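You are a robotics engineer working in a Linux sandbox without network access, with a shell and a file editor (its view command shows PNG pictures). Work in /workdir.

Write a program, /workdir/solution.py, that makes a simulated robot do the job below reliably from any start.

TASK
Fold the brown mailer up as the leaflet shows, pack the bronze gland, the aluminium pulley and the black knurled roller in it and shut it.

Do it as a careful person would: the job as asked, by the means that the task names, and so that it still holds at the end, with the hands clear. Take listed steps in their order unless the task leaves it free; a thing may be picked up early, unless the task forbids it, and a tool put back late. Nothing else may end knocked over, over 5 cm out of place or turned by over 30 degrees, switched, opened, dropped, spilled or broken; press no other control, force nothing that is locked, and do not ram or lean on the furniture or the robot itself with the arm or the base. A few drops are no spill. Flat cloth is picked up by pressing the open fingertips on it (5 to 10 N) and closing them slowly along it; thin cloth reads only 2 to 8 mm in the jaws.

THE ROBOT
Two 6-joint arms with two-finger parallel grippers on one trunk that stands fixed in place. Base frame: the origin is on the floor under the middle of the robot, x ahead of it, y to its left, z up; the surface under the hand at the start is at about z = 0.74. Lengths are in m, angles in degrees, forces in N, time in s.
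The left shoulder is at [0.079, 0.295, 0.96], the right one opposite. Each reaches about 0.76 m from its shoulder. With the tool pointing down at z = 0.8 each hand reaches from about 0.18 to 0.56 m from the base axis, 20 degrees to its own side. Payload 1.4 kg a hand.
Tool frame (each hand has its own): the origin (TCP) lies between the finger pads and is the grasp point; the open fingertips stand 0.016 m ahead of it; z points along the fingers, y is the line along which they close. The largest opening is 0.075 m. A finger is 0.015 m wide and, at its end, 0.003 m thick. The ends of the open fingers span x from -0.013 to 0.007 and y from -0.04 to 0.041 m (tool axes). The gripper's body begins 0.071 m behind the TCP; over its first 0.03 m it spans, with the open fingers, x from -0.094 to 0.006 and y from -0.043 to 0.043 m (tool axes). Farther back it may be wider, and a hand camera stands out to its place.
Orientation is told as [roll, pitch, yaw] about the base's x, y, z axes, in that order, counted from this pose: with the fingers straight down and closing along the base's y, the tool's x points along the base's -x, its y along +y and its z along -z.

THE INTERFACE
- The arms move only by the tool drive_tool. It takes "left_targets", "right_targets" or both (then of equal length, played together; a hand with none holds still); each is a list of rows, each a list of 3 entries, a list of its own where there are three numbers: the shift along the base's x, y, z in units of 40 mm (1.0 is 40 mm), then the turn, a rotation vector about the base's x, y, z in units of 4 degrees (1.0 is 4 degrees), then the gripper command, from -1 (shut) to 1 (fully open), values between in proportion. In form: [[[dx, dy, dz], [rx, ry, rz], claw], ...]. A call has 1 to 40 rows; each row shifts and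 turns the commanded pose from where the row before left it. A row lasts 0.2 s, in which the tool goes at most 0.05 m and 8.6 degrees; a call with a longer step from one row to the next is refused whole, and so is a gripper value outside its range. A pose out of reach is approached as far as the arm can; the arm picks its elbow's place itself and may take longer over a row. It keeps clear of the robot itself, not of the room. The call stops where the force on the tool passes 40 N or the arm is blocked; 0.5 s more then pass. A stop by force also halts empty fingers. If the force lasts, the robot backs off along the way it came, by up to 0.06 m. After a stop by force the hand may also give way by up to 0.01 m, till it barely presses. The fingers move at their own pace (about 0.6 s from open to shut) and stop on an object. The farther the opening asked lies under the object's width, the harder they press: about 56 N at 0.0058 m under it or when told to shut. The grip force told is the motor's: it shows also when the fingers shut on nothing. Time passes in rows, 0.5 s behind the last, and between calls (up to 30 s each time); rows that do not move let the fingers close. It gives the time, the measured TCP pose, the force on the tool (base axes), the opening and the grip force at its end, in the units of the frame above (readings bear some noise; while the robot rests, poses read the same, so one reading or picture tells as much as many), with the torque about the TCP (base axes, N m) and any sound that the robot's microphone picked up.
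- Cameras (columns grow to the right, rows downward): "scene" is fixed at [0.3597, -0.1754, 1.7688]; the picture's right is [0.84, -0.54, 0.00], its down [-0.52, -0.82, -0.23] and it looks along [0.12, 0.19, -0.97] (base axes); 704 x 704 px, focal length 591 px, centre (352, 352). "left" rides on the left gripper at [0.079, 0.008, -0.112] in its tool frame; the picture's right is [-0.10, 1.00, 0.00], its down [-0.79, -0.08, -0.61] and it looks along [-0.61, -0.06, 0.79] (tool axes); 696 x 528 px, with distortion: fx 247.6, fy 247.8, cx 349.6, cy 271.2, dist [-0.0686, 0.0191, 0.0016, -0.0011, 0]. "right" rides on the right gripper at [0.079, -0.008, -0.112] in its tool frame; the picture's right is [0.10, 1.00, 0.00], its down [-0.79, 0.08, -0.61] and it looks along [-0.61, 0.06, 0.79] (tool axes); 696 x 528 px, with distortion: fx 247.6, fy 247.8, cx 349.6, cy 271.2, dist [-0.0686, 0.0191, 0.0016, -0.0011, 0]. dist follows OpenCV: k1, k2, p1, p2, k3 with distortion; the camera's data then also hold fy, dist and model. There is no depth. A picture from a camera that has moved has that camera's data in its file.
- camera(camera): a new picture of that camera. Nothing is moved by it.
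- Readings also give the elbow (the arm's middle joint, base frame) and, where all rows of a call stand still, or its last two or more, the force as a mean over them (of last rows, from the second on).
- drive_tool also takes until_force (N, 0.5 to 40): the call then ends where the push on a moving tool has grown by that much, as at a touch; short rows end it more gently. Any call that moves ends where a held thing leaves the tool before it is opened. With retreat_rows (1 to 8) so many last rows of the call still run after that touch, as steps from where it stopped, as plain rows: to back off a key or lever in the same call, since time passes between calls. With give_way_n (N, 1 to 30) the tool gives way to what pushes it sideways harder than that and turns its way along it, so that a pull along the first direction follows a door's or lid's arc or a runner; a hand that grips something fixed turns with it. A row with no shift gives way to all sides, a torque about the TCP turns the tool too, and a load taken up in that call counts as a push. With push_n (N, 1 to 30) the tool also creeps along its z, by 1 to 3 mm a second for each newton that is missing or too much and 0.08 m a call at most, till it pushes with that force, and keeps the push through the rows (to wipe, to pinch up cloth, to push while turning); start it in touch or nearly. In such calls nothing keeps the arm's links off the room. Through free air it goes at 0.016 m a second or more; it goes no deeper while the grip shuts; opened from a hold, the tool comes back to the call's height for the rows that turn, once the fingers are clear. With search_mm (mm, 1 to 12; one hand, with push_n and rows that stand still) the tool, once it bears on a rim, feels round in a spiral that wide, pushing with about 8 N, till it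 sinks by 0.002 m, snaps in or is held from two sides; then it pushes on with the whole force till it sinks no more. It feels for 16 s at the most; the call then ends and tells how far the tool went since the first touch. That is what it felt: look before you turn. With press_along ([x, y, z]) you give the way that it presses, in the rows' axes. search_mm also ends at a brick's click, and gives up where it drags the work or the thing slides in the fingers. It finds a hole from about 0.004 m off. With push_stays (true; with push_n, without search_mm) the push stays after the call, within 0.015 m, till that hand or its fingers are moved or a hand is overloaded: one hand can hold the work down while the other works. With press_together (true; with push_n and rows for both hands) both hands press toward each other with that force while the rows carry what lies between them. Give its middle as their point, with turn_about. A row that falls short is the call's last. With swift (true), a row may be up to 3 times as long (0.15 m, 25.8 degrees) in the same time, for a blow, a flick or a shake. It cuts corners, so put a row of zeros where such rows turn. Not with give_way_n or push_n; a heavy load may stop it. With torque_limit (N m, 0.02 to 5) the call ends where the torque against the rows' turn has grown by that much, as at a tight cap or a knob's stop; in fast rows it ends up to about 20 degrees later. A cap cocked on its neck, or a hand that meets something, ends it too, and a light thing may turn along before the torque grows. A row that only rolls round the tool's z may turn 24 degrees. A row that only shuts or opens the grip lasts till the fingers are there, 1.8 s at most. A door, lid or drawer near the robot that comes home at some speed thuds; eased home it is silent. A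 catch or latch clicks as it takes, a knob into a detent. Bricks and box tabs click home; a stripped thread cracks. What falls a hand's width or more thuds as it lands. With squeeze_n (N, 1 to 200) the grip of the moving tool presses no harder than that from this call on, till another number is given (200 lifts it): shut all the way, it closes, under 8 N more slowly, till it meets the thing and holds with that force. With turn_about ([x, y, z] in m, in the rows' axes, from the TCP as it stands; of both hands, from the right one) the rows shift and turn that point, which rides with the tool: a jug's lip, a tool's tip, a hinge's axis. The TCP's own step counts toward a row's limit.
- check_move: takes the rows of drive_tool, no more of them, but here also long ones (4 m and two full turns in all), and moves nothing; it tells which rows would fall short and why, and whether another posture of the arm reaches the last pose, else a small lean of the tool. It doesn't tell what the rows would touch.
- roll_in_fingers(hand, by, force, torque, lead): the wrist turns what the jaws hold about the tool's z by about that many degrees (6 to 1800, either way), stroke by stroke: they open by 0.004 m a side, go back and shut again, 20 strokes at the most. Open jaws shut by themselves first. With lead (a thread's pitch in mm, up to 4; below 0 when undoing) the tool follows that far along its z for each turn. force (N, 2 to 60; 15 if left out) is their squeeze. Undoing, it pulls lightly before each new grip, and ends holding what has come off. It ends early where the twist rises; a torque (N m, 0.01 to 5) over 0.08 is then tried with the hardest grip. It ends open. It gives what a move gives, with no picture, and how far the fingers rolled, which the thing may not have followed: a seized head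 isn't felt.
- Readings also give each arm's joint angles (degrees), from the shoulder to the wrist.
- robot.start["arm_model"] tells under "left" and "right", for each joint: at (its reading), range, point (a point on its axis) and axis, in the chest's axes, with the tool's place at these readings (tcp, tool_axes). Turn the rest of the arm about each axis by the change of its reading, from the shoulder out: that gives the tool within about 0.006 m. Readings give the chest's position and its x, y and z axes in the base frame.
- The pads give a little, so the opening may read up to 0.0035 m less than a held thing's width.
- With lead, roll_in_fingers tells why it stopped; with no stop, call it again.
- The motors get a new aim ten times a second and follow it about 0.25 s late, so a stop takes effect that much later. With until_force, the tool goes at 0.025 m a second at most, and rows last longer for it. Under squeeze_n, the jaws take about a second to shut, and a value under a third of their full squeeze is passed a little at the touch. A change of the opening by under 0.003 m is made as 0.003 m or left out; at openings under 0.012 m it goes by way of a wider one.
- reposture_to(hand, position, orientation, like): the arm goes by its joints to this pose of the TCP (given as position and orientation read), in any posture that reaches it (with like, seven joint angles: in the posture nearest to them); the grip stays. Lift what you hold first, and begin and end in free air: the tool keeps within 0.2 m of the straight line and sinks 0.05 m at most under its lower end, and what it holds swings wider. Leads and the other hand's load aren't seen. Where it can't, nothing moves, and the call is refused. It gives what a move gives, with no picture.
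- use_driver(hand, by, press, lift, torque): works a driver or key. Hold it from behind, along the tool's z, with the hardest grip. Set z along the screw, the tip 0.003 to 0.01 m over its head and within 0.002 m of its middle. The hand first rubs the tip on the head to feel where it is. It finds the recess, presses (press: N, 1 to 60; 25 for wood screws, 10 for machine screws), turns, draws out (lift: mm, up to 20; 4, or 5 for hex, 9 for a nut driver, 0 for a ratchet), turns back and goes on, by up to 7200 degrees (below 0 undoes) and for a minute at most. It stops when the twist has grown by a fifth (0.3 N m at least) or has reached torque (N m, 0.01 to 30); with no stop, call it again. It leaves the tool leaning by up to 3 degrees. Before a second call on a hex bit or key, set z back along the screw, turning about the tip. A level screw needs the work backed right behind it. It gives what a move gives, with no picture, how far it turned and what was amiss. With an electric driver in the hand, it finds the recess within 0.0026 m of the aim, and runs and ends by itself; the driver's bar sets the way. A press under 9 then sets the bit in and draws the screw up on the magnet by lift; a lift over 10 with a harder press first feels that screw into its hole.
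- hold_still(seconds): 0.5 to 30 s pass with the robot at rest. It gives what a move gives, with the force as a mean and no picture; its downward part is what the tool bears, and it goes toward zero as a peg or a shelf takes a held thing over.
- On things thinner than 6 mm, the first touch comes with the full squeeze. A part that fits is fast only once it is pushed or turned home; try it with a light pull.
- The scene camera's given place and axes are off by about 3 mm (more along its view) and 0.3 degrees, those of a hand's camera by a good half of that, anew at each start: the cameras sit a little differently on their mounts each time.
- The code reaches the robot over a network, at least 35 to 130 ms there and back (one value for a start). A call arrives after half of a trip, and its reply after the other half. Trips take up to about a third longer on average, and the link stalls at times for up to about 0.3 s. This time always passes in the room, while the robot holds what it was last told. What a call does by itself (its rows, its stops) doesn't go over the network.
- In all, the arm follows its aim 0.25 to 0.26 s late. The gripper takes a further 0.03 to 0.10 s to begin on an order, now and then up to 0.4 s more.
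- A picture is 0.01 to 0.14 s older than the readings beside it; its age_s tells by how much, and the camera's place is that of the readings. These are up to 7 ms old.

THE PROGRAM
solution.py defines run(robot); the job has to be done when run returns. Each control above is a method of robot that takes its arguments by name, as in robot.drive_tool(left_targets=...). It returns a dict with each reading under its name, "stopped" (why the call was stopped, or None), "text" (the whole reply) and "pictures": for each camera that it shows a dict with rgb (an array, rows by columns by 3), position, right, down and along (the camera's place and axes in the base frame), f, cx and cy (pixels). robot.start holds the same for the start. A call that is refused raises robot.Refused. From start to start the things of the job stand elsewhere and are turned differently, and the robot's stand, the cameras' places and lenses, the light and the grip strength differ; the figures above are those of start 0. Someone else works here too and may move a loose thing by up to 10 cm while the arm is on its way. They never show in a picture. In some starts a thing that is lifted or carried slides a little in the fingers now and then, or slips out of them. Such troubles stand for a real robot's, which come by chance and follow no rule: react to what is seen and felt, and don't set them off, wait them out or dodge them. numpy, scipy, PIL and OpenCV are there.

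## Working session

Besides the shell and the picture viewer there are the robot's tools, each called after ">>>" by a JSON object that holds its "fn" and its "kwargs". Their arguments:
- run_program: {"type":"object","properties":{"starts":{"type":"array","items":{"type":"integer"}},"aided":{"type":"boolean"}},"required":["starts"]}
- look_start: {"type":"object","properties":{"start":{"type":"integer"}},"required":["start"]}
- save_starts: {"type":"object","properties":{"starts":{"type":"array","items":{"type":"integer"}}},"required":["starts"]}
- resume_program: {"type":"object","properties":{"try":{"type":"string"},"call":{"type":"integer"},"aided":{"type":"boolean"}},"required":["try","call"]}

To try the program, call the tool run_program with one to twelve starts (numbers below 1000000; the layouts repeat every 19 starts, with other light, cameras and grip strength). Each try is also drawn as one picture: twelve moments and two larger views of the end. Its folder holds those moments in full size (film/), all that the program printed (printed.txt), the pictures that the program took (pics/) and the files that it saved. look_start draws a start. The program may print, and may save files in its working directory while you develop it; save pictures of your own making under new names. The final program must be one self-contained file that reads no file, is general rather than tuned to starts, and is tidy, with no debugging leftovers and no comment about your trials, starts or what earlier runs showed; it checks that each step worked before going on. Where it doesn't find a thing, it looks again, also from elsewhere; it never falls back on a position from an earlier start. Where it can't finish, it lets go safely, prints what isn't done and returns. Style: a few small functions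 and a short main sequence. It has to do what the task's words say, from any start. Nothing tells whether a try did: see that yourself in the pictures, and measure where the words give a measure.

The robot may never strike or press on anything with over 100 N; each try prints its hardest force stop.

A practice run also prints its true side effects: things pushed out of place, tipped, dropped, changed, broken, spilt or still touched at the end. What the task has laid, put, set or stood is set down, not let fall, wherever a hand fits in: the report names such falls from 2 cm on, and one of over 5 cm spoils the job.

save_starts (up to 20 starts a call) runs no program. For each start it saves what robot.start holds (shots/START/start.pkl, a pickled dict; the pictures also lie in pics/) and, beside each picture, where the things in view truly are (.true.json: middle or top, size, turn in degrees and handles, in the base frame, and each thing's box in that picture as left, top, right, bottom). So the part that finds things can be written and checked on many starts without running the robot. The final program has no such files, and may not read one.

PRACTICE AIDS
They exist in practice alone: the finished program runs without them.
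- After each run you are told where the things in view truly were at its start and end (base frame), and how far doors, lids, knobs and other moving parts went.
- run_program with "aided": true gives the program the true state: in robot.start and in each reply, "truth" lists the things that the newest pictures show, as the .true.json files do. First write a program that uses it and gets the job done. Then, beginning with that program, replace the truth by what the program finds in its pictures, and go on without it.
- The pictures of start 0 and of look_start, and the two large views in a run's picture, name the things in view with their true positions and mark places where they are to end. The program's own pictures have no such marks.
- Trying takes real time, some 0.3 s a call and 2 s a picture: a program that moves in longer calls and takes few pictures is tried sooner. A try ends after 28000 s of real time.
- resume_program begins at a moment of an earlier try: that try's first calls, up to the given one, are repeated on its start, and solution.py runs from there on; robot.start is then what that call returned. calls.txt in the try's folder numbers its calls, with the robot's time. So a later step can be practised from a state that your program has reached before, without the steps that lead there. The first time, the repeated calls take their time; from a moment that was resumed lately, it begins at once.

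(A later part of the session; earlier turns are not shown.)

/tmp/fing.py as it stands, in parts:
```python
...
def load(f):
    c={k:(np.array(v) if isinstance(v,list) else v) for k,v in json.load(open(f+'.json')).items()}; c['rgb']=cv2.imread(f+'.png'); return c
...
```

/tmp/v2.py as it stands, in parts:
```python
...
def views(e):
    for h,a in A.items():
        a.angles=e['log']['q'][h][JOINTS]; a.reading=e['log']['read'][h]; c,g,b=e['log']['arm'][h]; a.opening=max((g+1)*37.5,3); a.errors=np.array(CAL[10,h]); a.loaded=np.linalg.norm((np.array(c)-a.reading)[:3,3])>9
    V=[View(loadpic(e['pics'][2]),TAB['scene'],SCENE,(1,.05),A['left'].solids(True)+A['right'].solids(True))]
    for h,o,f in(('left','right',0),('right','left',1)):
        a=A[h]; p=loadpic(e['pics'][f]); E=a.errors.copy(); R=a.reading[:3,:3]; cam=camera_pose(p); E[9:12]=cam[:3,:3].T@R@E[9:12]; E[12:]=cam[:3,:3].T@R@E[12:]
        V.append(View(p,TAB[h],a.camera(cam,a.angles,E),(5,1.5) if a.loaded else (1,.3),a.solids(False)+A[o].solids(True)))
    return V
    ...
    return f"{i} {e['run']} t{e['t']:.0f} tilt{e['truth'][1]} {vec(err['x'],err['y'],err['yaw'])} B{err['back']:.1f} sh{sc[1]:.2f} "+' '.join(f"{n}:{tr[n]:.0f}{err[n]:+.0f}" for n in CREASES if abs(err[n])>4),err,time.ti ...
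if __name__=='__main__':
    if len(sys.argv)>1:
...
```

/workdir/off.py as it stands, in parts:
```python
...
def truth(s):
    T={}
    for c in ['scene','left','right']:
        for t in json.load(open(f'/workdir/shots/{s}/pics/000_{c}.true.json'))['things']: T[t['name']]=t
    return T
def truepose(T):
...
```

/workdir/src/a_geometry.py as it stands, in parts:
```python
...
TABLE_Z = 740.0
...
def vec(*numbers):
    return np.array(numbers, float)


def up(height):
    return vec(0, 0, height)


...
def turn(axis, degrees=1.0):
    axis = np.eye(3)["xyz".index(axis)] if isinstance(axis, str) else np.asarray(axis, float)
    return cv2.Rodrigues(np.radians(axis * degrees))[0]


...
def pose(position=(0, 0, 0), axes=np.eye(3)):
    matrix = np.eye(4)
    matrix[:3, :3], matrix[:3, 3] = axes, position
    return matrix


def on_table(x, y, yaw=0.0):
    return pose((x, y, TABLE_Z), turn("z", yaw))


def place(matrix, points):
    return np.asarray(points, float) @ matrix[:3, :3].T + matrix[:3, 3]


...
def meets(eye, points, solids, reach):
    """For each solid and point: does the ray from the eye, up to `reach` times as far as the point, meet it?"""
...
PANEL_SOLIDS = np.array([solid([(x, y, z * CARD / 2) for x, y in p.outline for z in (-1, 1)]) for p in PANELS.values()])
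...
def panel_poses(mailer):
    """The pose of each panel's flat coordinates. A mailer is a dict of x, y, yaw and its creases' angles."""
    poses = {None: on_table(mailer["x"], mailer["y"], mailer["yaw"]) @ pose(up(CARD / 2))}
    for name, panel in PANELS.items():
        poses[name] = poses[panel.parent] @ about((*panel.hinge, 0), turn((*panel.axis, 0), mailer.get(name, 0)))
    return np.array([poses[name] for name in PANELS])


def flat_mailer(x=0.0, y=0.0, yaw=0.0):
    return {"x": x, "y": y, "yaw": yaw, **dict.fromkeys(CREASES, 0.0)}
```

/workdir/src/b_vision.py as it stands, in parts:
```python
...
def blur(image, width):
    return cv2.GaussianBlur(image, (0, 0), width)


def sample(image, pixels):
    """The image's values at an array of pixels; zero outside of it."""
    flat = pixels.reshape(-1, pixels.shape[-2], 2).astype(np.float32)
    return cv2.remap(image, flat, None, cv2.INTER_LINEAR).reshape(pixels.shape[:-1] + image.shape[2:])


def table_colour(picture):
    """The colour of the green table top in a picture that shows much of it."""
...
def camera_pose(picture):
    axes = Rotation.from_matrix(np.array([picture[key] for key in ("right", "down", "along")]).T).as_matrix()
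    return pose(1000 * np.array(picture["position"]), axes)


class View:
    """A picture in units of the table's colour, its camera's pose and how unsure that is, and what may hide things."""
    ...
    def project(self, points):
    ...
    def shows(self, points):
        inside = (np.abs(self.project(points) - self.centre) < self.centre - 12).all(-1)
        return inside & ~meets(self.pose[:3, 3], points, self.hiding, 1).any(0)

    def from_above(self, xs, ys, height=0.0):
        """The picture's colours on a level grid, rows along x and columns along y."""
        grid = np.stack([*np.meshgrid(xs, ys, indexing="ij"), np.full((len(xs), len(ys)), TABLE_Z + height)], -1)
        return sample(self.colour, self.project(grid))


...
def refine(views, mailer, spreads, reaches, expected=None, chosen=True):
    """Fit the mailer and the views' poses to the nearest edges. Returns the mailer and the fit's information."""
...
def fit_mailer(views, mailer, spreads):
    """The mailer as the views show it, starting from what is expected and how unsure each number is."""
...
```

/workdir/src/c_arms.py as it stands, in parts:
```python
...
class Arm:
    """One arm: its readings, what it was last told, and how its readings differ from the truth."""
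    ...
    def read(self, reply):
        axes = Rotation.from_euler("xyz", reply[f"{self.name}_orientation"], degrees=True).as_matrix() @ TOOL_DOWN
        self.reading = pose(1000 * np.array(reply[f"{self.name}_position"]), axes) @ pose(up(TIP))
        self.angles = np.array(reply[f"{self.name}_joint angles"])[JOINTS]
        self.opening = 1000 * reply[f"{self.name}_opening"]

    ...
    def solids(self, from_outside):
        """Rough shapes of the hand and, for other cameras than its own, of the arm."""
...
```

View /workdir/v/a.png

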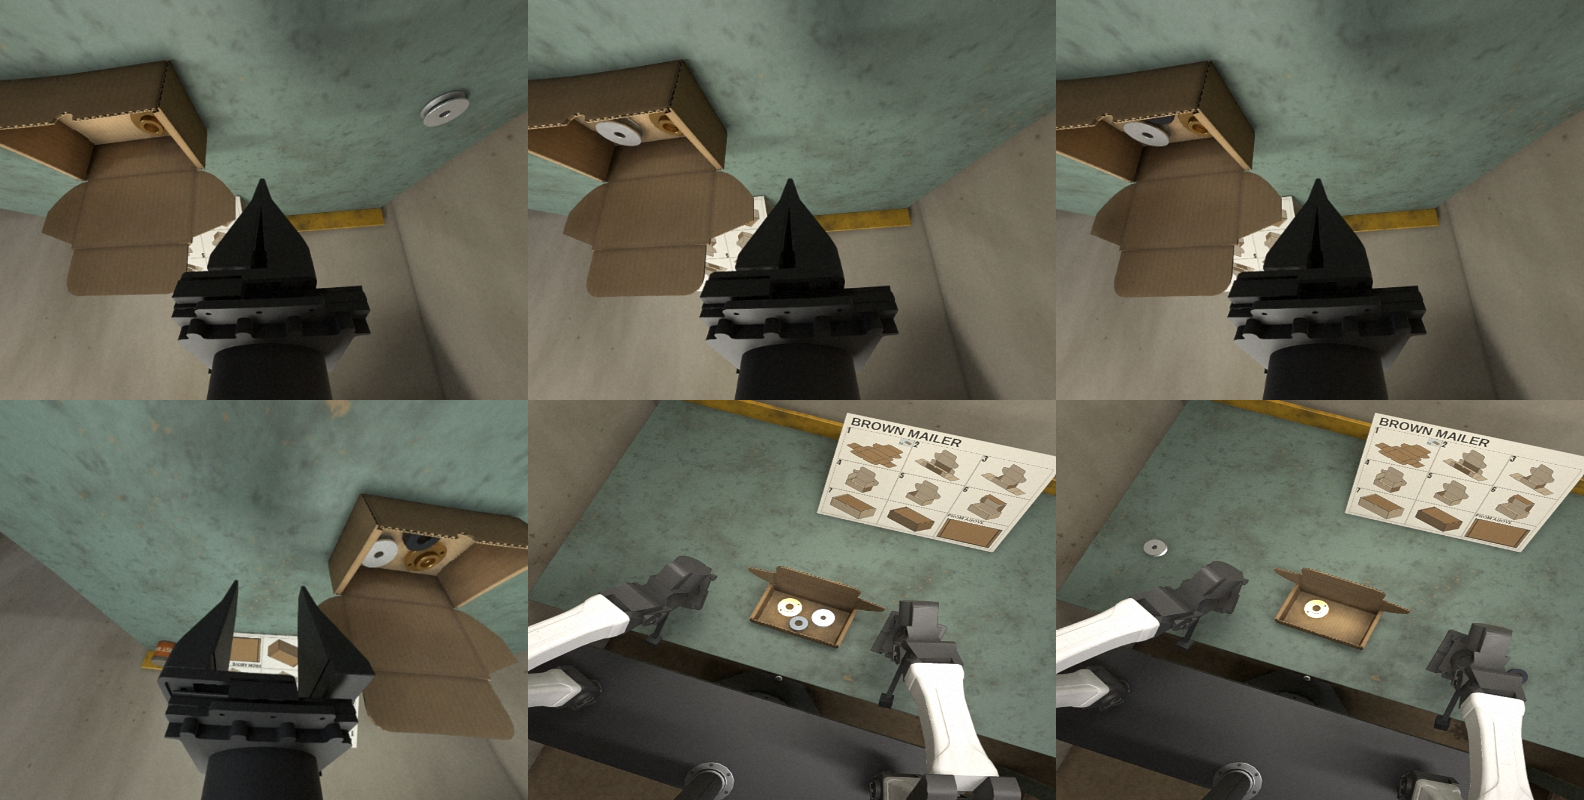

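```bash
cd /workdir; cat > src/b2_room.py <<'E'


# ---------------------------------------------------------------- the parts and the free room

Part = namedtuple("Part", "name radius rim_height is_brown")
PARTS = [Part("bronze gland", 27, 7, True), Part("aluminium pulley", 25, 17, False), Part("black knurled roller", 21, 17, False)]
COMPASS = np.array([turn("z", angle)[:, 0] for angle in range(0, 360, 12)])


def grid(xs, ys, height=0.0):
    return np.stack([*np.meshgrid(xs, ys, indexing="ij"), np.full((len(xs), len(ys)), TABLE_Z + height)], -1)


def grid_around(centre, reach, spacing, height=0.0):
    steps = np.arange(-reach, reach + 0.01, spacing)
    return grid(centre[0] + steps, centre[1] + steps, height).reshape(-1, 3)


def part_scores(view, part, feet, span):
    """How much the picture looks like a part standing at each of some places."""
    far_side = (feet - view.pose[:3, 3]) @ COMPASS.T > 0
    rim = feet[:, None] + part.radius * COMPASS + far_side[..., None] * up(part.rim_height)
    logs = np.log(blur(view.colour, 0.7) + 0.1)
    pixels = [view.project(rim + offset * COMPASS) for offset in (-span, span, 2.5 * span)]
    inside, outside, beyond = (sample(logs, p) for p in pixels)
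    step, clutter = (np.linalg.norm(d + 2 * (d - d.mean(-1, keepdims=True)), axis=-1) for d in (inside - outside, outside - beyond))
    contrast = np.maximum(step - 0.5 * clutter, 0)
    brown = sample(view.brown, view.project(feet[:, None] + 0.8 * part.radius * COMPASS + up(part.rim_height))).mean(1)
    return (contrast / (contrast + 0.1)).mean(1) * (1 - 0.5 * np.abs(brown - part.is_brown))


def find_part(view, part, feet):
    """The place among some where the view shows a part best, and how well."""
    feet = feet[view.shows(feet + up(10))]
    if not len(feet):
        return None, 0.0
    rough = part_scores(view, part, feet, 4.0)
    near = np.vstack([grid_around(foot, 3, 1, foot[2] - TABLE_Z) for foot in feet[np.argsort(rough)[-12:]]])
    scores = part_scores(view, part, near, 2.0)
    return near[scores.argmax()], scores.max()


class Room:
    """Where the table begins, and how far it is free of other things at each y."""

    def __init__(self, view, mailer, feet):
        xs, self.ys = np.arange(100, 900, 4.0), np.arange(-440, 441, 4.0)
        cells = grid(xs, self.ys)
        points = cells.reshape(-1, 3)
        red, green, blue = np.moveaxis(sample(blur(view.colour, 1.5), view.project(cells)), 2, 0)
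        table = (2 * green > 0.965 * (red + blue)) & (red < 1.15 * blue)
        known = meets(view.pose[:3, 3], points, PANEL_SOLIDS @ np.linalg.inv(panel_poses(mailer)), 2).any(0)
        for foot in feet:
            known |= np.linalg.norm(points - foot, axis=1) < 40
        shown = view.shows(points).reshape(table.shape)
        other = ndimage.binary_opening(shown & ~table & ~known.reshape(table.shape), np.ones((6, 6)))
        other[xs < 480], other[-1] = False, True
        self.limits = ndimage.minimum_filter1d(xs[other.argmax(0)], 9)
        table = ndimage.binary_opening(table & shown, np.ones((5, 9)))
        self.near_edge = xs[table.any(1).argmax()]

    def leeway(self, points):
        """How far some points are from the things at the back of the table."""
        return (np.interp(points[:, 1], self.ys, self.limits) - points[:, 0]).min()
E
cat > /tmp/v4.py <<'E'
import sys,time,pickle; sys.path.insert(0,'/workdir')
from off import loadpic,truth,truepose
exec(''.join(open('/workdir/src/'+f).read() for f in('a_geometry.py','b_vision.py','b2_room.py','c_arms.py')))
np.set_printoptions(precision=1,suppress=True,linewidth=200)
ims=[]
for s in range(19):
    t0=time.time(); T=truth(s); S=pickle.load(open(f'/workdir/shots/{s}/start.pkl','rb')); p=S['pictures']['scene']
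    A={h:Arm(h,S) for h in('left','right')}
    v=View(p,table_colour(p),camera_pose(p),(3,.3),A['left'].solids(True)+A['right'].solids(True))
    M=truepose(T); m,I=refine([v],flat_mailer(*M[:2,3],np.degrees(np.arctan2(M[1,0],M[0,0]))),dict(x=50,y=50,yaw=20),(10,6,4,3,2.5))
    t0=time.time(); out=[]; feet=[]
    for P in PARTS:
        G=grid(np.arange(200,850,5.),np.arange(-560,560,5.)).reshape(-1,3); f,sc=find_part(v,P,G); t=1000*vec(*T[P.name]['centre'][:2],.74)
        f2,s2=find_part(v,P,G[np.linalg.norm(G-t,axis=1)>40]); e=f-t
        out.append(f"{e[:2] if abs(e).max()<20 else '  ----  '} {sc:.2f}/{s2:.2f} vis{v.shows(t+25*COMPASS).mean():.1f}"); feet.append(t)
    t1=time.time(); R=Room(v,m,feet); print(s,*out,'edge',R.near_edge,'lim',R.limits[[35,85,110,135,185]],round(t1-t0,1),round(time.time()-t1,1),sep=' | ')
    im=np.clip(v.from_above(np.arange(100,900,4.),R.ys)*[105,110,100],0,255).astype(np.uint8)
    for j,x in enumerate(R.limits): im[int((x-100)/4),j]=(255,0,0)
    im[int((R.near_edge-100)/4)]=(0,0,255); ims.append(im[::-1,::-1])
ims+=[0*ims[0]]*2
cv2.imwrite('/workdir/v/a.png',np.vstack([np.hstack(ims[i:i+7]) for i in(0,7,14)])[...,::-1])
E
python3 /tmp/v4.py
```

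```text
0 | [-7. -2.] 0.89/0.55 vis0.6 | [-10.  -2.] 0.87/0.60 vis1.0 | [-7. -1.] 0.90/0.66 vis1.0 | edge | 276.0 | lim | [776. 788. 796. 804. 896.] | 1.6 | 0.2
1 |   ----   0.69/0.69 vis0.0 |   ----   0.56/0.56 vis0.2 | [-5. -4.] 0.91/0.58 vis0.6 | edge | 228.0 | lim | [896. 704. 700. 700. 896.] | 1.3 | 0.2
2 |   ----   0.62/0.62 vis0.0 | [4. 1.] 0.90/0.65 vis1.0 | [2. 4.] 0.88/0.68 vis1.0 | edge | 284.0 | lim | [820. 756. 780. 804. 896.] | 1.5 | 0.2
3 |   ----   0.64/0.64 vis0.0 | [1. 6.] 0.89/0.58 vis0.7 |   ----   0.67/0.67 vis0.0 | edge | 232.0 | lim | [896. 756. 732. 708. 896.] | 1.2 | 0.1
4 |   ----   0.67/0.67 vis0.0 | [ 1. -1.] 0.73/0.64 vis1.0 | [2. 2.] 0.90/0.58 vis1.0 | edge | 232.0 | lim | [896. 776. 768. 764. 748.] | 1.4 | 0.1
5 | [-3. -4.] 0.91/0.56 vis0.7 | [-3. -5.] 0.85/0.58 vis0.7 | [-2. -3.] 0.91/0.66 vis1.0 | edge | 180.0 | lim | [896. 656. 656. 652. 644.] | 1.4 | 0.2
6 |   ----   0.58/0.58 vis0.5 |   ----   0.60/0.60 vis0.4 | [-5. -2.] 0.81/0.51 vis1.0 | edge | 180.0 | lim | [896. 704. 696. 692. 896.] | 1.4 | 0.2
7 | [-6. -3.] 0.91/0.58 vis1.0 | [-6. -3.] 0.87/0.57 vis1.0 | [-6. -4.] 0.73/0.65 vis0.2 | edge | 176.0 | lim | [636. 668. 684. 700. 896.] | 1.5 | 0.2
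8 | [-2.  7.] 0.90/0.61 vis0.4 | [-4.  7.] 0.89/0.51 vis1.0 |   ----   0.62/0.62 vis0.0 | edge | 176.0 | lim | [896. 708. 688. 664. 720.] | 1.4 | 0.1
9 | [3. 2.] 0.90/0.63 vis0.5 |   ----   0.57/0.57 vis0.2 | [5. 5.] 0.89/0.51 vis1.0 | edge | 288.0 | lim | [896. 732. 712. 688. 896.] | 1.5 | 0.2
10 |   ----   0.60/0.60 vis0.2 |   ----   0.57/0.57 vis0.0 | [-6. -5.] 0.88/0.55 vis1.0 | edge | 228.0 | lim | [736. 720. 716. 788. 896.] | 1.5 | 0.2
11 | [-2.  1.] 0.90/0.61 vis1.0 | [-2.  2.] 0.89/0.60 vis1.0 | [-3.  3.] 0.89/0.54 vis1.0 | edge | 280.0 | lim | [840. 764. 788. 812. 896.] | 1.5 | 0.2
12 | [-5.  3.] 0.92/0.64 vis1.0 | [-5.  3.] 0.87/0.56 vis1.0 | [-5.  5.] 0.92/0.65 vis1.0 | edge | 228.0 | lim | [896. 752. 732. 716. 700.] | 1.8 | 0.2
13 |   ----   0.64/0.64 vis0.0 |   ----   0.55/0.55 vis0.0 | [-8.  0.] 0.89/0.48 vis1.0 | edge | 176.0 | lim | [896. 632. 648. 672. 720.] | 1.4 | 0.2
14 |   ----   0.63/0.63 vis0.0 |   ----   0.58/0.58 vis0.0 | [-2. -2.] 0.89/0.51 vis1.0 | edge | 228.0 | lim | [672. 720. 744. 772. 896.] | 1.4 | 0.1
15 | [-3. -2.] 0.89/0.54 vis1.0 |   ----   0.59/0.59 vis0.5 | [-2. -1.] 0.75/0.52 vis1.0 | edge | 280.0 | lim | [896. 896. 808. 780. 732.] | 1.7 | 0.2
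16 | [-2. -3.] 0.88/0.58 vis0.6 | [-1. -2.] 0.88/0.61 vis0.3 | [-2.  0.] 0.90/0.60 vis1.0 | edge | 184.0 | lim | [896. 660. 644. 624. 680.] | 1.4 | 0.2
17 | [-5.  5.] 0.92/0.63 vis0.5 |   ----   0.54/0.54 vis0.2 |   ----   0.53/0.53 vis0.2 | edge | 176.0 | lim | [896. 688. 696. 704. 896.] | 1.5 | 0.2
18 |   ----   0.56/0.56 vis0.0 | [-2.  7.] 0.88/0.57 vis0.4 | [-3.  7.] 0.90/0.54 vis0.4 | edge | 180.0 | lim | [776. 684. 700. 712. 896.] | 1.5 | 0.2
```

View /workdir/v/a.png

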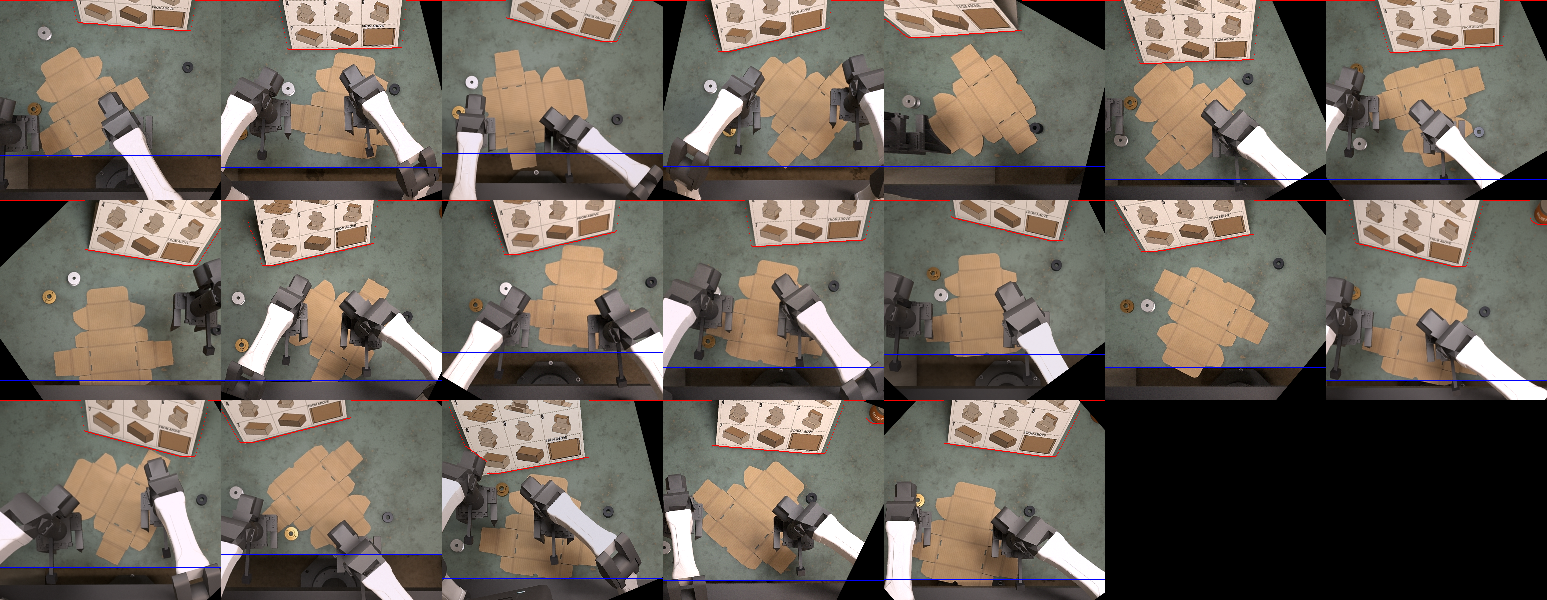

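```bash
cd /workdir; python3 - <<'E'
import re
s=open('src/b2_room.py').read()
s=s.replace("    return (contrast / (contrast + 0.1)).mean(1) * (1 - 0.5 * np.abs(brown - part.is_brown))","    weakest = np.sort(contrast / (contrast + 0.15), axis=1)[:, :18]\n    return weakest.mean(1) * (1 - 0.5 * np.abs(brown - part.is_brown))")
open('src/b2_room.py','w').write(s)
E
python3 /tmp/v4.py | cut -d'|' -f1-4
cat > /tmp/v5.py <<'E'
import sys,time,pickle; sys.path.insert(0,'/workdir'); sys.argv=sys.argv[:1]
exec(open('/tmp/v2.py').read().split("if __name__")[0].replace("'b_vision.py'","'b_vision.py','b2_room.py'"))
for i,e in enumerate(D):
    if e['run'][:3] in('072','076') and e['t']>480 and e['truth'][0].get('lid',0)<5:
        m={**flat_mailer(),**e['truth'][0]}; V=views(e); m=fit_mailer(V,m,{**dict.fromkeys(m,1),'x':2,'y':2}); M=on_table(m['x'],m['y'],m['yaw']); G=place(M,grid(np.arange(-70,71,3.),np.arange(-36,37,3.),3-740).reshape(-1,3)); out=[]
        for P in PARTS:
            for v in V:
                f,sc=find_part(v,P,G); out.append('-' if f is None else f"{place(np.linalg.inv(M),f)[:2].round()}{sc:.2f}")
            out.append('|')
        print(i,e['run'][:3],round(e['t']),*out)
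E
python3 /tmp/v5.py | head -12
```

```text
0 | [-7. -2.] 0.82/0.37 vis0.6 | [-10.  -2.] 0.78/0.41 vis1.0 | [-7. -1.] 0.85/0.46 vis1.0 
1 |   ----   0.47/0.47 vis0.0 |   ----   0.31/0.31 vis0.2 | [-5. -4.] 0.86/0.36 vis0.6 
2 |   ----   0.39/0.39 vis0.0 | [4. 1.] 0.84/0.44 vis1.0 | [2. 4.] 0.79/0.49 vis1.0 
3 |   ----   0.40/0.40 vis0.0 | [1. 5.] 0.81/0.33 vis0.7 |   ----   0.44/0.44 vis0.0 
4 |   ----   0.46/0.46 vis0.0 | [ 1. -1.] 0.59/0.43 vis1.0 | [2. 2.] 0.84/0.38 vis1.0 
5 | [-3. -4.] 0.86/0.38 vis0.7 | [-3. -6.] 0.77/0.42 vis0.7 | [-3. -3.] 0.86/0.46 vis1.0 
6 |   ----   0.34/0.34 vis0.5 |   ----   0.36/0.36 vis0.4 | [-6. -3.] 0.70/0.28 vis1.0 
7 | [-6. -3.] 0.87/0.35 vis1.0 | [-6. -3.] 0.78/0.42 vis1.0 | [-6. -4.] 0.54/0.43 vis0.2 
8 | [-2.  7.] 0.85/0.37 vis0.4 | [-4.  6.] 0.80/0.30 vis1.0 |   ----   0.39/0.39 vis0.0 
9 | [3. 2.] 0.85/0.42 vis0.5 |   ----   0.41/0.41 vis0.2 | [5. 6.] 0.83/0.34 vis1.0 
10 |   ----   0.38/0.38 vis0.2 |   ----   0.33/0.33 vis0.0 | [-6. -4.] 0.81/0.29 vis1.0 
11 | [-2.  1.] 0.85/0.38 vis1.0 | [-2.  1.] 0.82/0.42 vis1.0 | [-3.  4.] 0.83/0.29 vis1.0 
12 | [-5.  3.] 0.87/0.44 vis1.0 | [-5.  3.] 0.79/0.43 vis1.0 | [-5.  5.] 0.87/0.44 vis1.0 
13 |   ----   0.40/0.40 vis0.0 |   ----   0.28/0.28 vis0.0 | [-8.  1.] 0.82/0.28 vis1.0 
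14 |   ----   0.40/0.40 vis0.0 |   ----   0.35/0.35 vis0.0 | [-3. -2.] 0.83/0.30 vis1.0 
15 | [-3. -2.] 0.84/0.28 vis1.0 |   ----   0.39/0.39 vis0.5 | [-1. -1.] 0.60/0.36 vis1.0 
16 | [-2. -3.] 0.80/0.36 vis0.6 | [-1. -2.] 0.80/0.41 vis0.3 | [-2.  0.] 0.81/0.35 vis1.0 
17 | [-5.  5.] 0.87/0.41 vis0.5 |   ----   0.42/0.42 vis0.2 |   ----   0.31/0.31 vis0.2 
18 |   ----   0.39/0.39 vis0.0 | [-2.  7.] 0.80/0.30 vis0.4 | [-3.  8.] 0.83/0.28 vis0.4 
155 076 592 [-40.  13.]0.48 [-56.  38.]0.24 [-59.  30.]0.21 | [40. 12.]0.43 [-58.  37.]0.15 [-23.  36.]0.12 | [44.  8.]0.45 [-62.  37.]0.12 [-29.  39.]0.09 |
```

```bash
cd /workdir; cat oldset.py | head -40; python3 - <<'E'
import pickle
D=pickle.load(open('/tmp/old.pkl','rb')); print([(e['run'][:3],round(e['t'])) for e in D][-40:])
E
```

```text
"looks of the old dev runs -> /tmp/old.pkl"
from off import *
LONG={'front wall':'front','back wall':'back','lid':'lid','tuck flap':'flap'}
def state(T):
    m=T['brown mailer']; o=dict(x=1000*m['centre'][0],y=1000*m['centre'][1],yaw=m['yaw'])
    for n,x in T.items():
        if 'now' in x: w=n[13:]; o[LONG.get(w,w.replace('outer wall','outer').replace('inner wall','inner').replace('wall top','top').replace('lid wing','wing'))]=x['now']
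    return o,m['tilt']
if __name__=='__main__':
    out=[]
    for r in ['047','048','060','062','063','064','065','066','069','070','074','076']:
        d=rundir(r); log=pickle.load(open(d+'/log.pkl','rb')); C=[float(l.split()[1]) for l in open(d+'/calls.txt') if l[0].isdigit() and 'camera' in l.split()[3]]
        P=[f for f in sorted(glob.glob(d+'/pics/*.png'),key=lambda f:int(os.path.basename(f).split('_')[0])) if '/000_' not in f]; C=C[-len(P):]; n=0
        for i in range(len(P)-2):
            if [p.split('_')[-1][0] for p in P[i:i+3]]!=['l','r','s'] or len(C)!=len(P): continue
            k=max([j for j,e in enumerate(log) if e['time']<=C[i]+.01],default=None)
            if k is None or k+1>=len(log) or (i+3<len(P) and C[i+3]<log[k+1]['time']): continue
            out.append(dict(run=r,pics=P[i:i+3],t=C[i],log=log[k],truth=state(log[k+1]['T']))); n+=1
        print(r,len(P),len(C),n)
    pickle.dump(out,open('/tmp/old.pkl','wb'))
[('070', 426), ('070', 428), ('070', 431), ('074', 413), ('074', 418), ('074', 424), ('074', 428), ('074', 431), ('074', 433), ('074', 436), ('074', 466), ('074', 492), ('074', 502), ('074', 524), ('074', 533), ('074', 546), ('074', 558), ('074', 565), ('074', 568), ('074', 574), ('074', 582), ('074', 585), ('074', 591), ('074', 604), ('074', 612), ('074', 614), ('074', 616), ('074', 619), ('074', 623), ('076', 592), ('076', 595), ('076', 596), ('076', 607), ('076', 611), ('076', 620), ('076', 627), ('076', 630), ('076', 633), ('076', 636), ('076', 638)]
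```

```bash
cd /workdir; sed -i "s/in('072','076') and e\['t'\]>480 and e\['truth'\]\[0\].get('lid',0)<5/in('074',) and 430<e['t']<560/" /tmp/v5.py; python3 /tmp/v5.py; grep -h "STOP\|RESTORED" runs/0[67]*/printed.txt | cut -c1-230 | sort | uniq -c | sort -rn | head -12; grep -h "short by" runs/0[2-7]*/printed.txt | head -3 | cut -c1-300; grep -h -i "heard\|click" runs/07*/printed.txt | head -3 | cut -c1-200
```

```text
133 074 431 [-0. 39.]0.25 [52. 39.]0.30 [ 2. 25.]0.20 | [ 1. 39.]0.13 [-2.  3.]0.17 [ 23. -36.]0.12 | [ 8. 39.]0.16 [69. 21.]0.16 [ 14. -37.]0.11 |
134 074 433 [-1. 34.]0.29 [66. 35.]0.39 [ 22. -33.]0.24 | [12. 37.]0.13 [71. 12.]0.20 [69.  5.]0.12 | [ 7. 38.]0.17 [71.  3.]0.22 [ 15. -39.]0.10 |
135 074 436 [ 69. -32.]0.31 [65. 39.]0.27 [-72. -37.]0.23 | [ 70. -34.]0.15 [70. 36.]0.13 [-1.  9.]0.10 | [58. 36.]0.12 [41. -0.]0.13 [-13.  34.]0.11 |
136 074 466 [-40.  16.]0.51 [-13.  23.]0.37 [-40.  14.]0.76 | [-39.  14.]0.72 [44. 20.]0.17 [-37.  14.]0.29 | [-32.  10.]0.31 [-19.  17.]0.23 [-32.  11.]0.34 |
137 074 492 [-42.  15.]0.49 [-5. 22.]0.55 [-42.  14.]0.72 | [39. 13.]0.87 [40. 15.]0.61 [ 8. 14.]0.36 | [-32.  15.]0.33 [45. 17.]0.65 [-33.   9.]0.32 |
138 074 502 [-42.  15.]0.49 [-5. 22.]0.49 - | [39. 13.]0.87 [40. 16.]0.59 - | [-49.   9.]0.33 [45. 17.]0.67 - |
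139 074 524 [-42.  16.]0.50 [-22.  20.]0.46 [-42.  14.]0.67 | [40. 15.]0.89 [43. 17.]0.58 [41. 16.]0.48 | [ -2. -15.]0.80 [47. 18.]0.63 [38. 18.]0.47 |
140 074 533 [-42.  15.]0.58 [-53.  32.]0.26 [-42.  14.]0.67 | [40. 15.]0.89 [47. -8.]0.16 [41. 14.]0.46 | [ -2. -15.]0.81 [ 50. -29.]0.16 [38. 18.]0.44 |
141 074 546 [ 67. -32.]0.50 [-38.  33.]0.28 [-42.  17.]0.70 | [ -1. -15.]0.42 [-40.  38.]0.15 [16. 16.]0.34 | [ -0. -16.]0.85 [-60.  37.]0.15 [-12.  -2.]0.37 |
142 074 558 [-40.  13.]0.47 [-13.  36.]0.25 [-41.  16.]0.69 | [41. 11.]0.43 [53. 25.]0.14 [  7. -13.]0.33 | [ -2. -16.]0.79 [-60.  37.]0.16 [  1. -17.]0.65 |
      2   RESTORED stopped in row 1 (right hand): the held thing left the tool; the comma None
      1   STOP stopped in row 4 (right hand): the held thing left the tool; the commanded pose is now the measured one of 4
      1   STOP stopped in row 2 (left hand): the arm was blocked (forearm on something outside); the commanded pose is now the measured one of 19
      1   RESTORED stopped in row 4 (right hand): the held thing left the tool; the comma None
      1   RESTORED stopped in row 1 (right hand): the held thing left the tool; the comma stopped in row 1 (right hand): the held thing left the tool; the commanded pose is now the measured one
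 l [ -39.3 -130.7    2.3] F[ 0.4 -1.6  4.3] o0 : row 1 (row 1: the arm would meet the other arm; short by 0.008 m and 2.0 degrees)
a=1 l [ -38.7 -129.6    2.2] F[ 0.1 -2.   4.8] o0 : row 3 (row 3: the arm would meet the other arm; short by 0.003 m and 1.0 degrees)
a=2 l [ -38.6 -129.6    2.3] F[-0.  -1.3  3.7] o0 : row 1 (row 1: the arm would meet the other arm; short by 0.003 m and 1.0 degrees)
20 l [-97.2  32.1  25.6] F[-0.5 -5.5 20.9] o9 heard: click, click
25 l [-99.1  30.   23. ] F[-1.5 -5.5 23.8] o9 heard: click, click
lift r [418.2   0.5 111.5] F[-0.   0.1 -0.6] o0 heard: thud
```

```bash
cd /workdir; ls runs/066_start10 | head; for r in 062 065 066 069 070 071 072; do echo "== $r"; f=$(ls runs/${r}_start10/*.py 2>/dev/null | head -1); [ -n "$f" ] && awk '/^STATE=\{/{p=1;next} p' $f | cut -c1-330 | tail -14; done; echo; cat e.py
```

```text
calls.txt
film
film.png
log.pkl
pics
printed.txt
solution.py
== 062
def run(robot):
    d=Dev(robot,10)
    if d.fake: d.T['brown mailer'].update(centre=[.392,-.045,.741],yaw=-162); d.frame()
    R=lambda a:hand(-1,25,0,0,115)
    C=lambda a,f=0,r=0:(polar((-55,-54,1.5),(0,-1,0),a,r or 54,-3),R(a),V(0,0.3*f,-f))
    if d.fake: d.go(left=[C(140)],right=[(V(-15,15,5),hand(1,0,-25,90))])
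    L(d); d.frame(); a=140
    for f in(6,10,15,20,26,32):
        d.go(left=[C(a+2,f)],step=10,tag=f'f{f}',soft=True); d.look('left','scene'); a=d.A['F'] if not d.fake else a+3
        if a>165 or d.r['stopped']: break
    d.robot.hold_still(seconds=10); d.look('left','scene')
    d.go(left=[C(a)[:2]]+[C(b)[:2] for b in range(int(a)-10,70,-15)]+[C(70,0,90)[:2]],step=20,tag='-'); L(d)
== 065
def run(robot):
    d=Dev(robot,10)
    if d.fake: d.T['brown mailer'].update(centre=[.365,.033,.741],yaw=-91); d.frame(); d.go(left=[(V(-200,0,150),hand(-1,30,0,40))],right=[(V(40,-60,130),hand(1,10,0,90))])
    L(d); d.frame()
    d.go(right=[(V(120,-60,170),hand(1,35,0,90))],left=[(V(-220,0,150),hand(-1,50,0,0))],tag='-')
    grip_front(d,1,84); haul(d,1,(392,0,-90)); back_ear(d,-1); assert d.A['lbe']>55; d.frame(); front_ear(d,-1); free_front(d,1); d.frame(); back_ear(d,1); d.frame(); front_ear(d,1); d.robot.hold_still(seconds=5); free_front(d,1,o=45); L(d,'ears'); d.frame()
    nudge(d,1); d.frame()
    chain_lift(d,1,pinch_pose(-1,90),pose((0,0,10))@about((0,54,0),turn('x',-9)@turn('y',-3))); assert d.fake or min(d.A['F'],d.A['B'])>84
    roll(d,1); L(d,'first'); leave(d,1)
== 066
def run(robot):
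    d=Dev(robot,10)
    if d.fake: d.T['brown mailer'].update(centre=[.385,.0,.741],yaw=-91); d.frame(); d.go(left=[pinch_pose(-1,84)],right=[(V(170,-60,130),hand(1,30,0,90))])
    L(d); d.frame()
    nudge(d,1,88.5); d.frame()
    chain_lift(d,1,pinch_pose(-1,90),pose((0,0,10))@about((0,54,0),turn('x',-9)@turn('y',-3))); assert d.fake or min(d.A['F'],d.A['B'])>84
    roll(d,1); L(d,'first'); leave(d,1)
== 069
def run(robot):
    d=Dev(robot,10); s=1; h='right'; go=lambda *w,**k:d.go(**{h:list(w)},**k)
    if d.fake: d.T['brown mailer'].update(centre=[.385,.0,.741],yaw=-91); d.frame(); d.go(left=[pinch_pose(-1,84)],right=[(V(70,20,50),hand(1,0,46,0))])
    def S(): L(d); print('   ',d.A['row'],d.A['rwt'],d.A['riw'],[l for l in d.r['text'].split('\n') if 'click' in l or 'sound' in l or 'hear' in l],d.r['right_grip_force'],d.r['right_orientation'])
    L(d); d.frame(); R=hand(s,0,46,0)
    def P(f,z=22): return V(s*94,34,z)+R@V(6,0,-75),R,V(0,0,-f-1e-3),dict(at=(6,0,-75))
    go((V(95,15,85),R,-0.2),P(0,27),step=20)
    d.jaws(h,0,squeeze_n=10); S()
    for f in(6,12,20,30): go(P(f),step=8,tag=f'{f}',soft=True); S()
    leave(d,1); S()
== 070
def run(robot):
    d=Dev(robot,10)
    if d.fake: d.T['brown mailer'].update(centre=[.385,.0,.741],yaw=-91); d.frame(); d.go(left=[pinch_pose(-1,84)],right=[wall_grip(1)])
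    L(d); d.frame()
    d.go(right=[palm(1,12)],step=15); d.jaws('right',0,squeeze_n=25)
    free_front(d,-1,o=45); L(d,'free'); d.frame()
    chain_lift(d,-1,wall_grip(1),pose((0,0,6))@about((100,0,0),turn('y',6)),n=12)
    roll(d,-1); L(d,'second'); leave(d,-1); leave(d,1)
== 071
def run(robot):
    d=Dev(robot,10)
    if d.fake: d.T['brown mailer'].update(centre=[.385,.0,.741],yaw=-91); d.frame(); d.go(left=[wall_grip(-1)],right=[wall_grip(1)])
    L(d); d.frame()
    seat(d,-1); L(d,'second'); leave(d,-1); leave(d,1)
== 072
def run(robot):
    d=Dev(robot,10)
    if d.fake:
        d.T['brown mailer'].update(centre=[.385,.0,.741],yaw=-91); d.frame(); d.go(left=[wall_grip(-1)],right=[wall_grip(1)])
        for n,p in(('bronze gland',(.35,.44)),('aluminium pulley',(.45,.44)),('black knurled roller',(.38,-.44))): d.T[n].update(centre=[*p,.748])
    L(d); d.frame()
    seat(d,-1); L(d,'second'); leave(d,-1); leave(d,1); d.frame()
    d.go(right=[(V(250,-30,150),hand(1,0,20,0))],tag='-')
    pack(d,'bronze gland',-1,(-20,16),33,54,-44); pack(d,'aluminium pulley',-1,(22,16),33,50,45); pack(d,'black knurled roller',1,(0,-20),18,42); L(d,'packed')
    hold_lid(d,-1); flap(d); wing(d,1); free_lid(d,-1); wing(d,-1); d.robot.hold_still(seconds=3); free_wing(d,-1); free_wing(d,1); L(d,'wings')

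def run(robot):
    d=Dev(robot,10)
    if d.fake:
        d.T['brown mailer'].update(centre=[.385,.0,.741],yaw=-95); d.frame(); d.go(left=[wing_pinch(-1)],right=[wing_pinch(1)])
    L(d); d.frame(); bend_lid(d); shut(d)
```

```bash
cd /workdir; grep -A8 "^def nudge" runs/066_start10/solution.py | head -8 | cut -c1-260; sed -n 1,14p runs/066_start10/printed.txt | cut -c1-200; echo; grep "LOOK\|==\|pinched\|nudged" runs/065_start10/printed.txt | cut -c1-170 | head -30; echo; grep "LOOK\|==" runs/072_start10/printed.txt | cut -c1-170 | tail -18; echo;  cut -c1-200 runs/076_start10/printed.txt | head -50
```

```text
def nudge(d,s,to=98,frm=60):
    h=H[s]; R=lambda a:hand(s,62,0,0,I(a,[45,100],[15,-5])); C=lambda a,X=60:(polar((s*X,54,1.5),(0,1,0),a,150,-6),R(a))
    d.go(**{h:[(V(s*200,100,140),R(50),-1),C(frm,180),C(frm)]+[C(a) for a in(72,80)]},step=25,tag='-'); d.go(**{h:[(*C(to),V(0,-1,0))]},step=8,tag='nudged'); L(d)
    d.go(**{h:[C(a) for a in(80,75)]+[C(75,180)]},step=15,tag='-'); L(d)
def chain_up(d,s):
    h,g=H[s],H[-s]; p,Q=wall_pose(-s,86); T=pose((0,0,10))@about((0,54,0),turn('x',-12)@turn('y',-3*s))
    R=lambda a:hand(s,I(a,[20,50,90],[58,52,25]),I(a,[20,60],[0,20]),0)
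    C=lambda a:(polar((s*98.3,-10,1.5),(s,0,0),a,118,I(a,[20,50],[-9,-3])),R(a))
  LOOK [-0.  0.] -91.0 tilt 0 B=73 F=84 lbe=102 lfe=172 rbe=102 rfe=103
nudged r [ 59.6  59.8 148.1] F[0.3 1.9 0.3] o0
  LOOK [-0.  0.] -91.0 tilt 0 B=91 F=84 lbe=102 lfe=172 rbe=102
  LOOK [-0.  0.] -91.0 tilt 0 B=91 F=84 lbe=102 lfe=172 rbe=102 rfe=103
lifted l [-67.7 -46.7  57.3] F[-0.5 -2.2  0.7] o6 r [260.4  -7.5  71.8] F[-0.9 -0.2 -0.6] o0
under r [220.8  -8.    9.4] F[ 1.   0.5 -0.9] o0
  LOOK [ 3. -1.] -91.0 tilt 13 B=91 F=86 lbe=102 lfe=172 low=3
set l [-68.3 -53.1  30.3] F[-0.1  1.1 14.8] o6 r [212.7  -8.3  34.2] F[-0.4 -0.7 -1.1] o0
  LOOK [1. 0.] -92.0 tilt 0 B=91 F=90 lbe=102 lfe=172 rfe=103 riw=6 row=14 rwt=7
up r [107.1  -7.2 115.4] F[0.6 0.4 0.2] o0
  LOOK [ 1. -1.] -93.0 tilt 0 F=90 lbe=102 lfe=172 rbe=102 rfe=103 riw=6 row=82 rwt=7
== up 330.4
90 r [88.2 16.5 58.1] F[-0.2  0.1  4.6] o48
  LOOK [ 1. -1.] -93.0 tilt 0 B=89 F=90 lbe=102 lfe=172 rbe=102 rfe=103 riw=15 rlw=-3 row=86 rwt=92

  LOOK [ 0. -0.] -93.0 tilt 0 B=98 lbe=-41 rbe=-41
  LOOK [36. 23.] -91.0 tilt 0 B=94 F=85 rbe=-40
  LOOK [-0.  0.] -90.0 tilt 0 B=80 F=85 lbe=172
  LOOK [-0.  0.] -90.0 tilt 0 B=81 F=85 lbe=102
== back ear 236.4
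  LOOK [0. 0.] -90.0 tilt 0 B=81 F=85 lbe=102 lfe=127 rbe=-40
pinched l [-69.5 -57.4  29.9] F[-0.1  0.4 11.4] o6
  LOOK [0. 0.] -91.0 tilt 0 B=81 F=84 lbe=102 lfe=172 rbe=-40
== front ear 250.3
  LOOK [1. 0.] -91.0 tilt 0 B=66 F=84 lbe=102 lfe=172 rbe=172
  LOOK [1. 0.] -91.0 tilt 0 B=73 F=84 lbe=102 lfe=172 rbe=102
== back ear 282.9
  LOOK [-0.  0.] -91.0 tilt 0 B=73 F=84 lbe=102 lfe=172 rbe=102 rfe=126
pinched r [ 69.3 -59.2  28.6] F[-0.1  1.4 10.7] o6
  LOOK [-0.  0.] -91.0 tilt 0 B=73 F=84 lbe=102 lfe=172 rbe=102 rfe=172
== front ear 297.1
  LOOK [-0.  0.] -91.0 tilt 0 B=73 F=84 lbe=102 lfe=172 rfe=103
== ears 307.3
nudged r [ 60.8  43.2 147.5] F[-0.   2.1  0.2] o0
  LOOK [-0.  0.] -91.0 tilt 4 B=93 F=88 lbe=102 lfe=172 Lid=2 rbe=102
  LOOK [-0.  0.] -91.0 tilt 0 B=93 F=84 lbe=102 lfe=172 Lid=1 rbe=102 rfe=103
  LOOK [ 3. -1.] -92.0 tilt 13 B=92 F=86 lbe=102 lfe=172 low=3
  LOOK [-0.  0.] -92.0 tilt 0 B=92 F=90 lbe=102 lfe=172 rfe=103 riw=7 row=14 rwt=8
  LOOK [-2.  2.] -90.0 tilt 1 F=91 lbe=102 lfe=172 rbe=102 rfe=103 riw=14 row=55 rwt=13
== up 329.9
  LOOK [-10.   5.] -88.0 tilt 0 F=91 lbe=102 lfe=172 rbe=104 rfe=103 riw=15 rlw=7 row=89 rwt=77
  LOOK [-10.   5.] -88.0 tilt 0 B=78 F=91 lbe=102 lfe=172 rbe=103 rfe=103 riw=61 rlw=7 row=91 rwt=57
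  LOOK [-10.   5.] -88.0 tilt 0 B=78 F=91 lbe=102 lfe=172 rbe=95 rfe=103 riw=71 rlw=7 row=90 rwt=65
  LOOK [-10.   5.] -88.0 tilt 0 B=78 F=91 lbe=102 lfe=172 rbe=92 rfe=97 riw=91 rlw=7 row=90 rwt=62
  LOOK [-9.  6.] -89.0 tilt 0 B=78 F=91 lbe=102 lfe=172 rbe=89 rfe=90 riw=110 rlw=7 row=90 rwt=58

  LOOK [4. 6.] -91.0 tilt 0 lbe=90 lfe=90 liw=99 llw=-1 low=90 lwt=80 rbe=90 riw=99 rlw=-1 row=90 rwt=80
  LOOK [ 0. -0.] -91.0 tilt 0 lbe=90 lfe=90 liw=99 llw=-1 low=90 lwt=80 rbe=90 rfe=90 riw=99 rlw=-1 row=90 rwt=80
  LOOK [ 0. -0.] -91.0 tilt 0 lfe=90 liw=99 llw=-1 low=90 lwt=80 rbe=90 rfe=90 riw=99 rlw=-1 row=90 rwt=80
== packed 508.7
  LOOK [ 0. -1.] -91.0 tilt 0 B=90 lbe=90 liw=99 low=90 lwt=80 rfe=90 rlw=-1 row=90 rwt=80
  LOOK [-1. -2.] -93.0 tilt 0 B=91 lbe=90 liw=99 llw=3 low=90 lwt=80 riw=99 rlw=-1 row=90 rwt=80 Fl=132
  LOOK [-1. -2.] -93.0 tilt 0 B=90 F=90 lbe=90 lfe=90 liw=99 llw=3 low=90 lwt=80 rlw=-1 rwt=80 Fl=79
== flap 544.2
  LOOK [-0.  0.] -93.0 tilt 0 lbe=90 liw=99 llw=3 low=90 lwt=80 rfe=90 riw=99 rlw=59 row=90 rwt=80 Fl=79
  LOOK [-0.  0.] -93.0 tilt 0 B=90 liw=99 llw=3 low=90 lwt=80 riw=99 rlw=141 row=90 rwt=80 Fl=79
  LOOK [ 0. -1.] -93.0 tilt 0 B=91 liw=99 llw=4 low=90 lwt=80 riw=99 rlw=172 row=90 rwt=80 Fl=79
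== wing 559.8
  LOOK [-2. -0.] -94.0 tilt 0 B=91 liw=99 llw=60 low=90 lwt=80 riw=99 rlw=172 row=90 rwt=80 Fl=79
  LOOK [-2.  1.] -94.0 tilt 0 B=91 liw=99 llw=141 low=90 lwt=80 riw=99 rlw=172 row=90 rwt=80 Fl=79
  LOOK [-2. -0.] -94.0 tilt 0 B=91 liw=99 llw=172 low=90 lwt=80 riw=99 rlw=172 row=90 rwt=80 Fl=79
== wing 577.3
  LOOK [-3. -1.] -96.0 tilt 0 liw=99 llw=102 low=90 lwt=80 rfe=90 riw=99 rlw=104 row=90 rwt=80 Fl=79
== wings 590.4

  LOOK [-0.  0.] -94.0 tilt 0 B=91 F=90 liw=100 llw=172 low=90 lwt=80 rfe=90 riw=99 rlw=172 row=90 rwt=80 Fl=75
bent l [-57.5  27.5 107.1] F[-2.2  0.   2.5] o6 r [ 58.9  28.9 105.5] F[-0.7  1.5  3.4] o6
  LOOK [ 1. -1.] -94.0 tilt 0 B=91 F=90 liw=100 llw=172 low=90 lwt=80 Lid=28 riw=99 rlw=172 row=90 rwt=80 Fl=75
bent l [-57.8  16.3  98.7] F[-4.3 -1.7  3.7] o6 r [57.4 17.2 98.2] F[ 3.5 -1.3  5.3] o6
  LOOK [ 1. -1.] -94.0 tilt 0 B=91 F=90 liw=100 llw=172 low=90 lwt=80 Lid=46 riw=99 rlw=172 row=90 rwt=80 Fl=75
back l [-57.7  30.7 108.9] F[ 0.4  1.2 -0.4] o6 r [ 57.5  30.9 107.3] F[ 0.7 -1.9 -0.3] o6
  LOOK [ 0. -1.] -94.0 tilt 0 B=91 F=90 liw=100 llw=172 low=90 lwt=80 Lid=26 riw=99 rlw=172 row=90 rwt=80 Fl=75
  jaws l 44.0 0.3 
  jaws r 44.3 0.2 
  LOOK [-0.  1.] -95.0 tilt 0 B=90 F=90 liw=100 llw=103 low=90 lwt=80 Lid=21 riw=99 rlw=104 row=90 rwt=80 Fl=75
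== bent 611.3
  sw21.1 -0 [-0.9 -0.2  0.6] f0.5  sw35.55 5 [ 0.1 -0.2  0.3] f1.5  sw50 3 [ 0.1 -0.8  0.8] f2.1
  LOOK [ 0. -0.] -95.0 tilt 0 B=91 F=90 lfe=90 liw=100 llw=103 low=90 lwt=80 Lid=46 riw=99 rlw=103 row=90 rwt=80 Fl=75
== lid 50 620.0
  sw75 0 [-0.5  0.2  0.1] f1.1  sw88 0 [-1.3  0.6  0.6] f1.1  sw100 1 [-0.8  0.4  0.5] f1.2  sw112 1 [0.4 0.3 0.6] f1.4
  LOOK [ 0. -1.] -94.0 tilt 0 B=91 F=90 lfe=90 liw=100 llw=103 low=90 lwt=80 Lid=46 riw=99 rlw=103 row=90 rwt=80 Fl=111
== flap in 626.9
68 l [-13.  -16.5 109.9] F[0.4 1.2 3.1] o0
  LOOK [1. 1.] -93.0 tilt 0 B=91 F=90 lfe=90 liw=100 llw=103 low=90 lwt=80 Lid=62 riw=99 rlw=103 row=90 rwt=80 Fl=113
== lid 68 629.9
  LOOK [1. 1.] -93.0 tilt 0 B=91 F=90 lfe=90 liw=100 llw=103 low=90 lwt=80 Lid=62 riw=99 rlw=103 row=90 rwt=80 Fl=107
90 l [-17.5 -31.9  68.1] F[1.7 1.6 1.8] o0
  LOOK [0. 0.] -93.0 tilt 0 B=91 F=89 lfe=90 liw=100 llw=103 low=90 lwt=80 Lid=91 riw=99 rlw=103 row=90 rwt=80 Fl=88
pressed l [-19.  -32.2  65.6] F[ 0.1  1.8 11.3] o0
  LOOK [0. 0.] -93.0 tilt 0 B=91 F=89 lfe=90 liw=100 llw=103 low=90 lwt=80 Lid=91 riw=99 row=90 rwt=80 Fl=88
  LOOK [0. 0.] -93.0 tilt 0 B=91 F=89 liw=100 llw=103 low=90 lwt=80 Lid=91 riw=99 row=90 rwt=80 Fl=88
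  LOOK [0. 0.] -93.0 tilt 0 B=91 F=89 liw=100 llw=103 low=90 lwt=80 Lid=91 riw=99 row=90 rwt=80 Fl=88
== end 647.7
```

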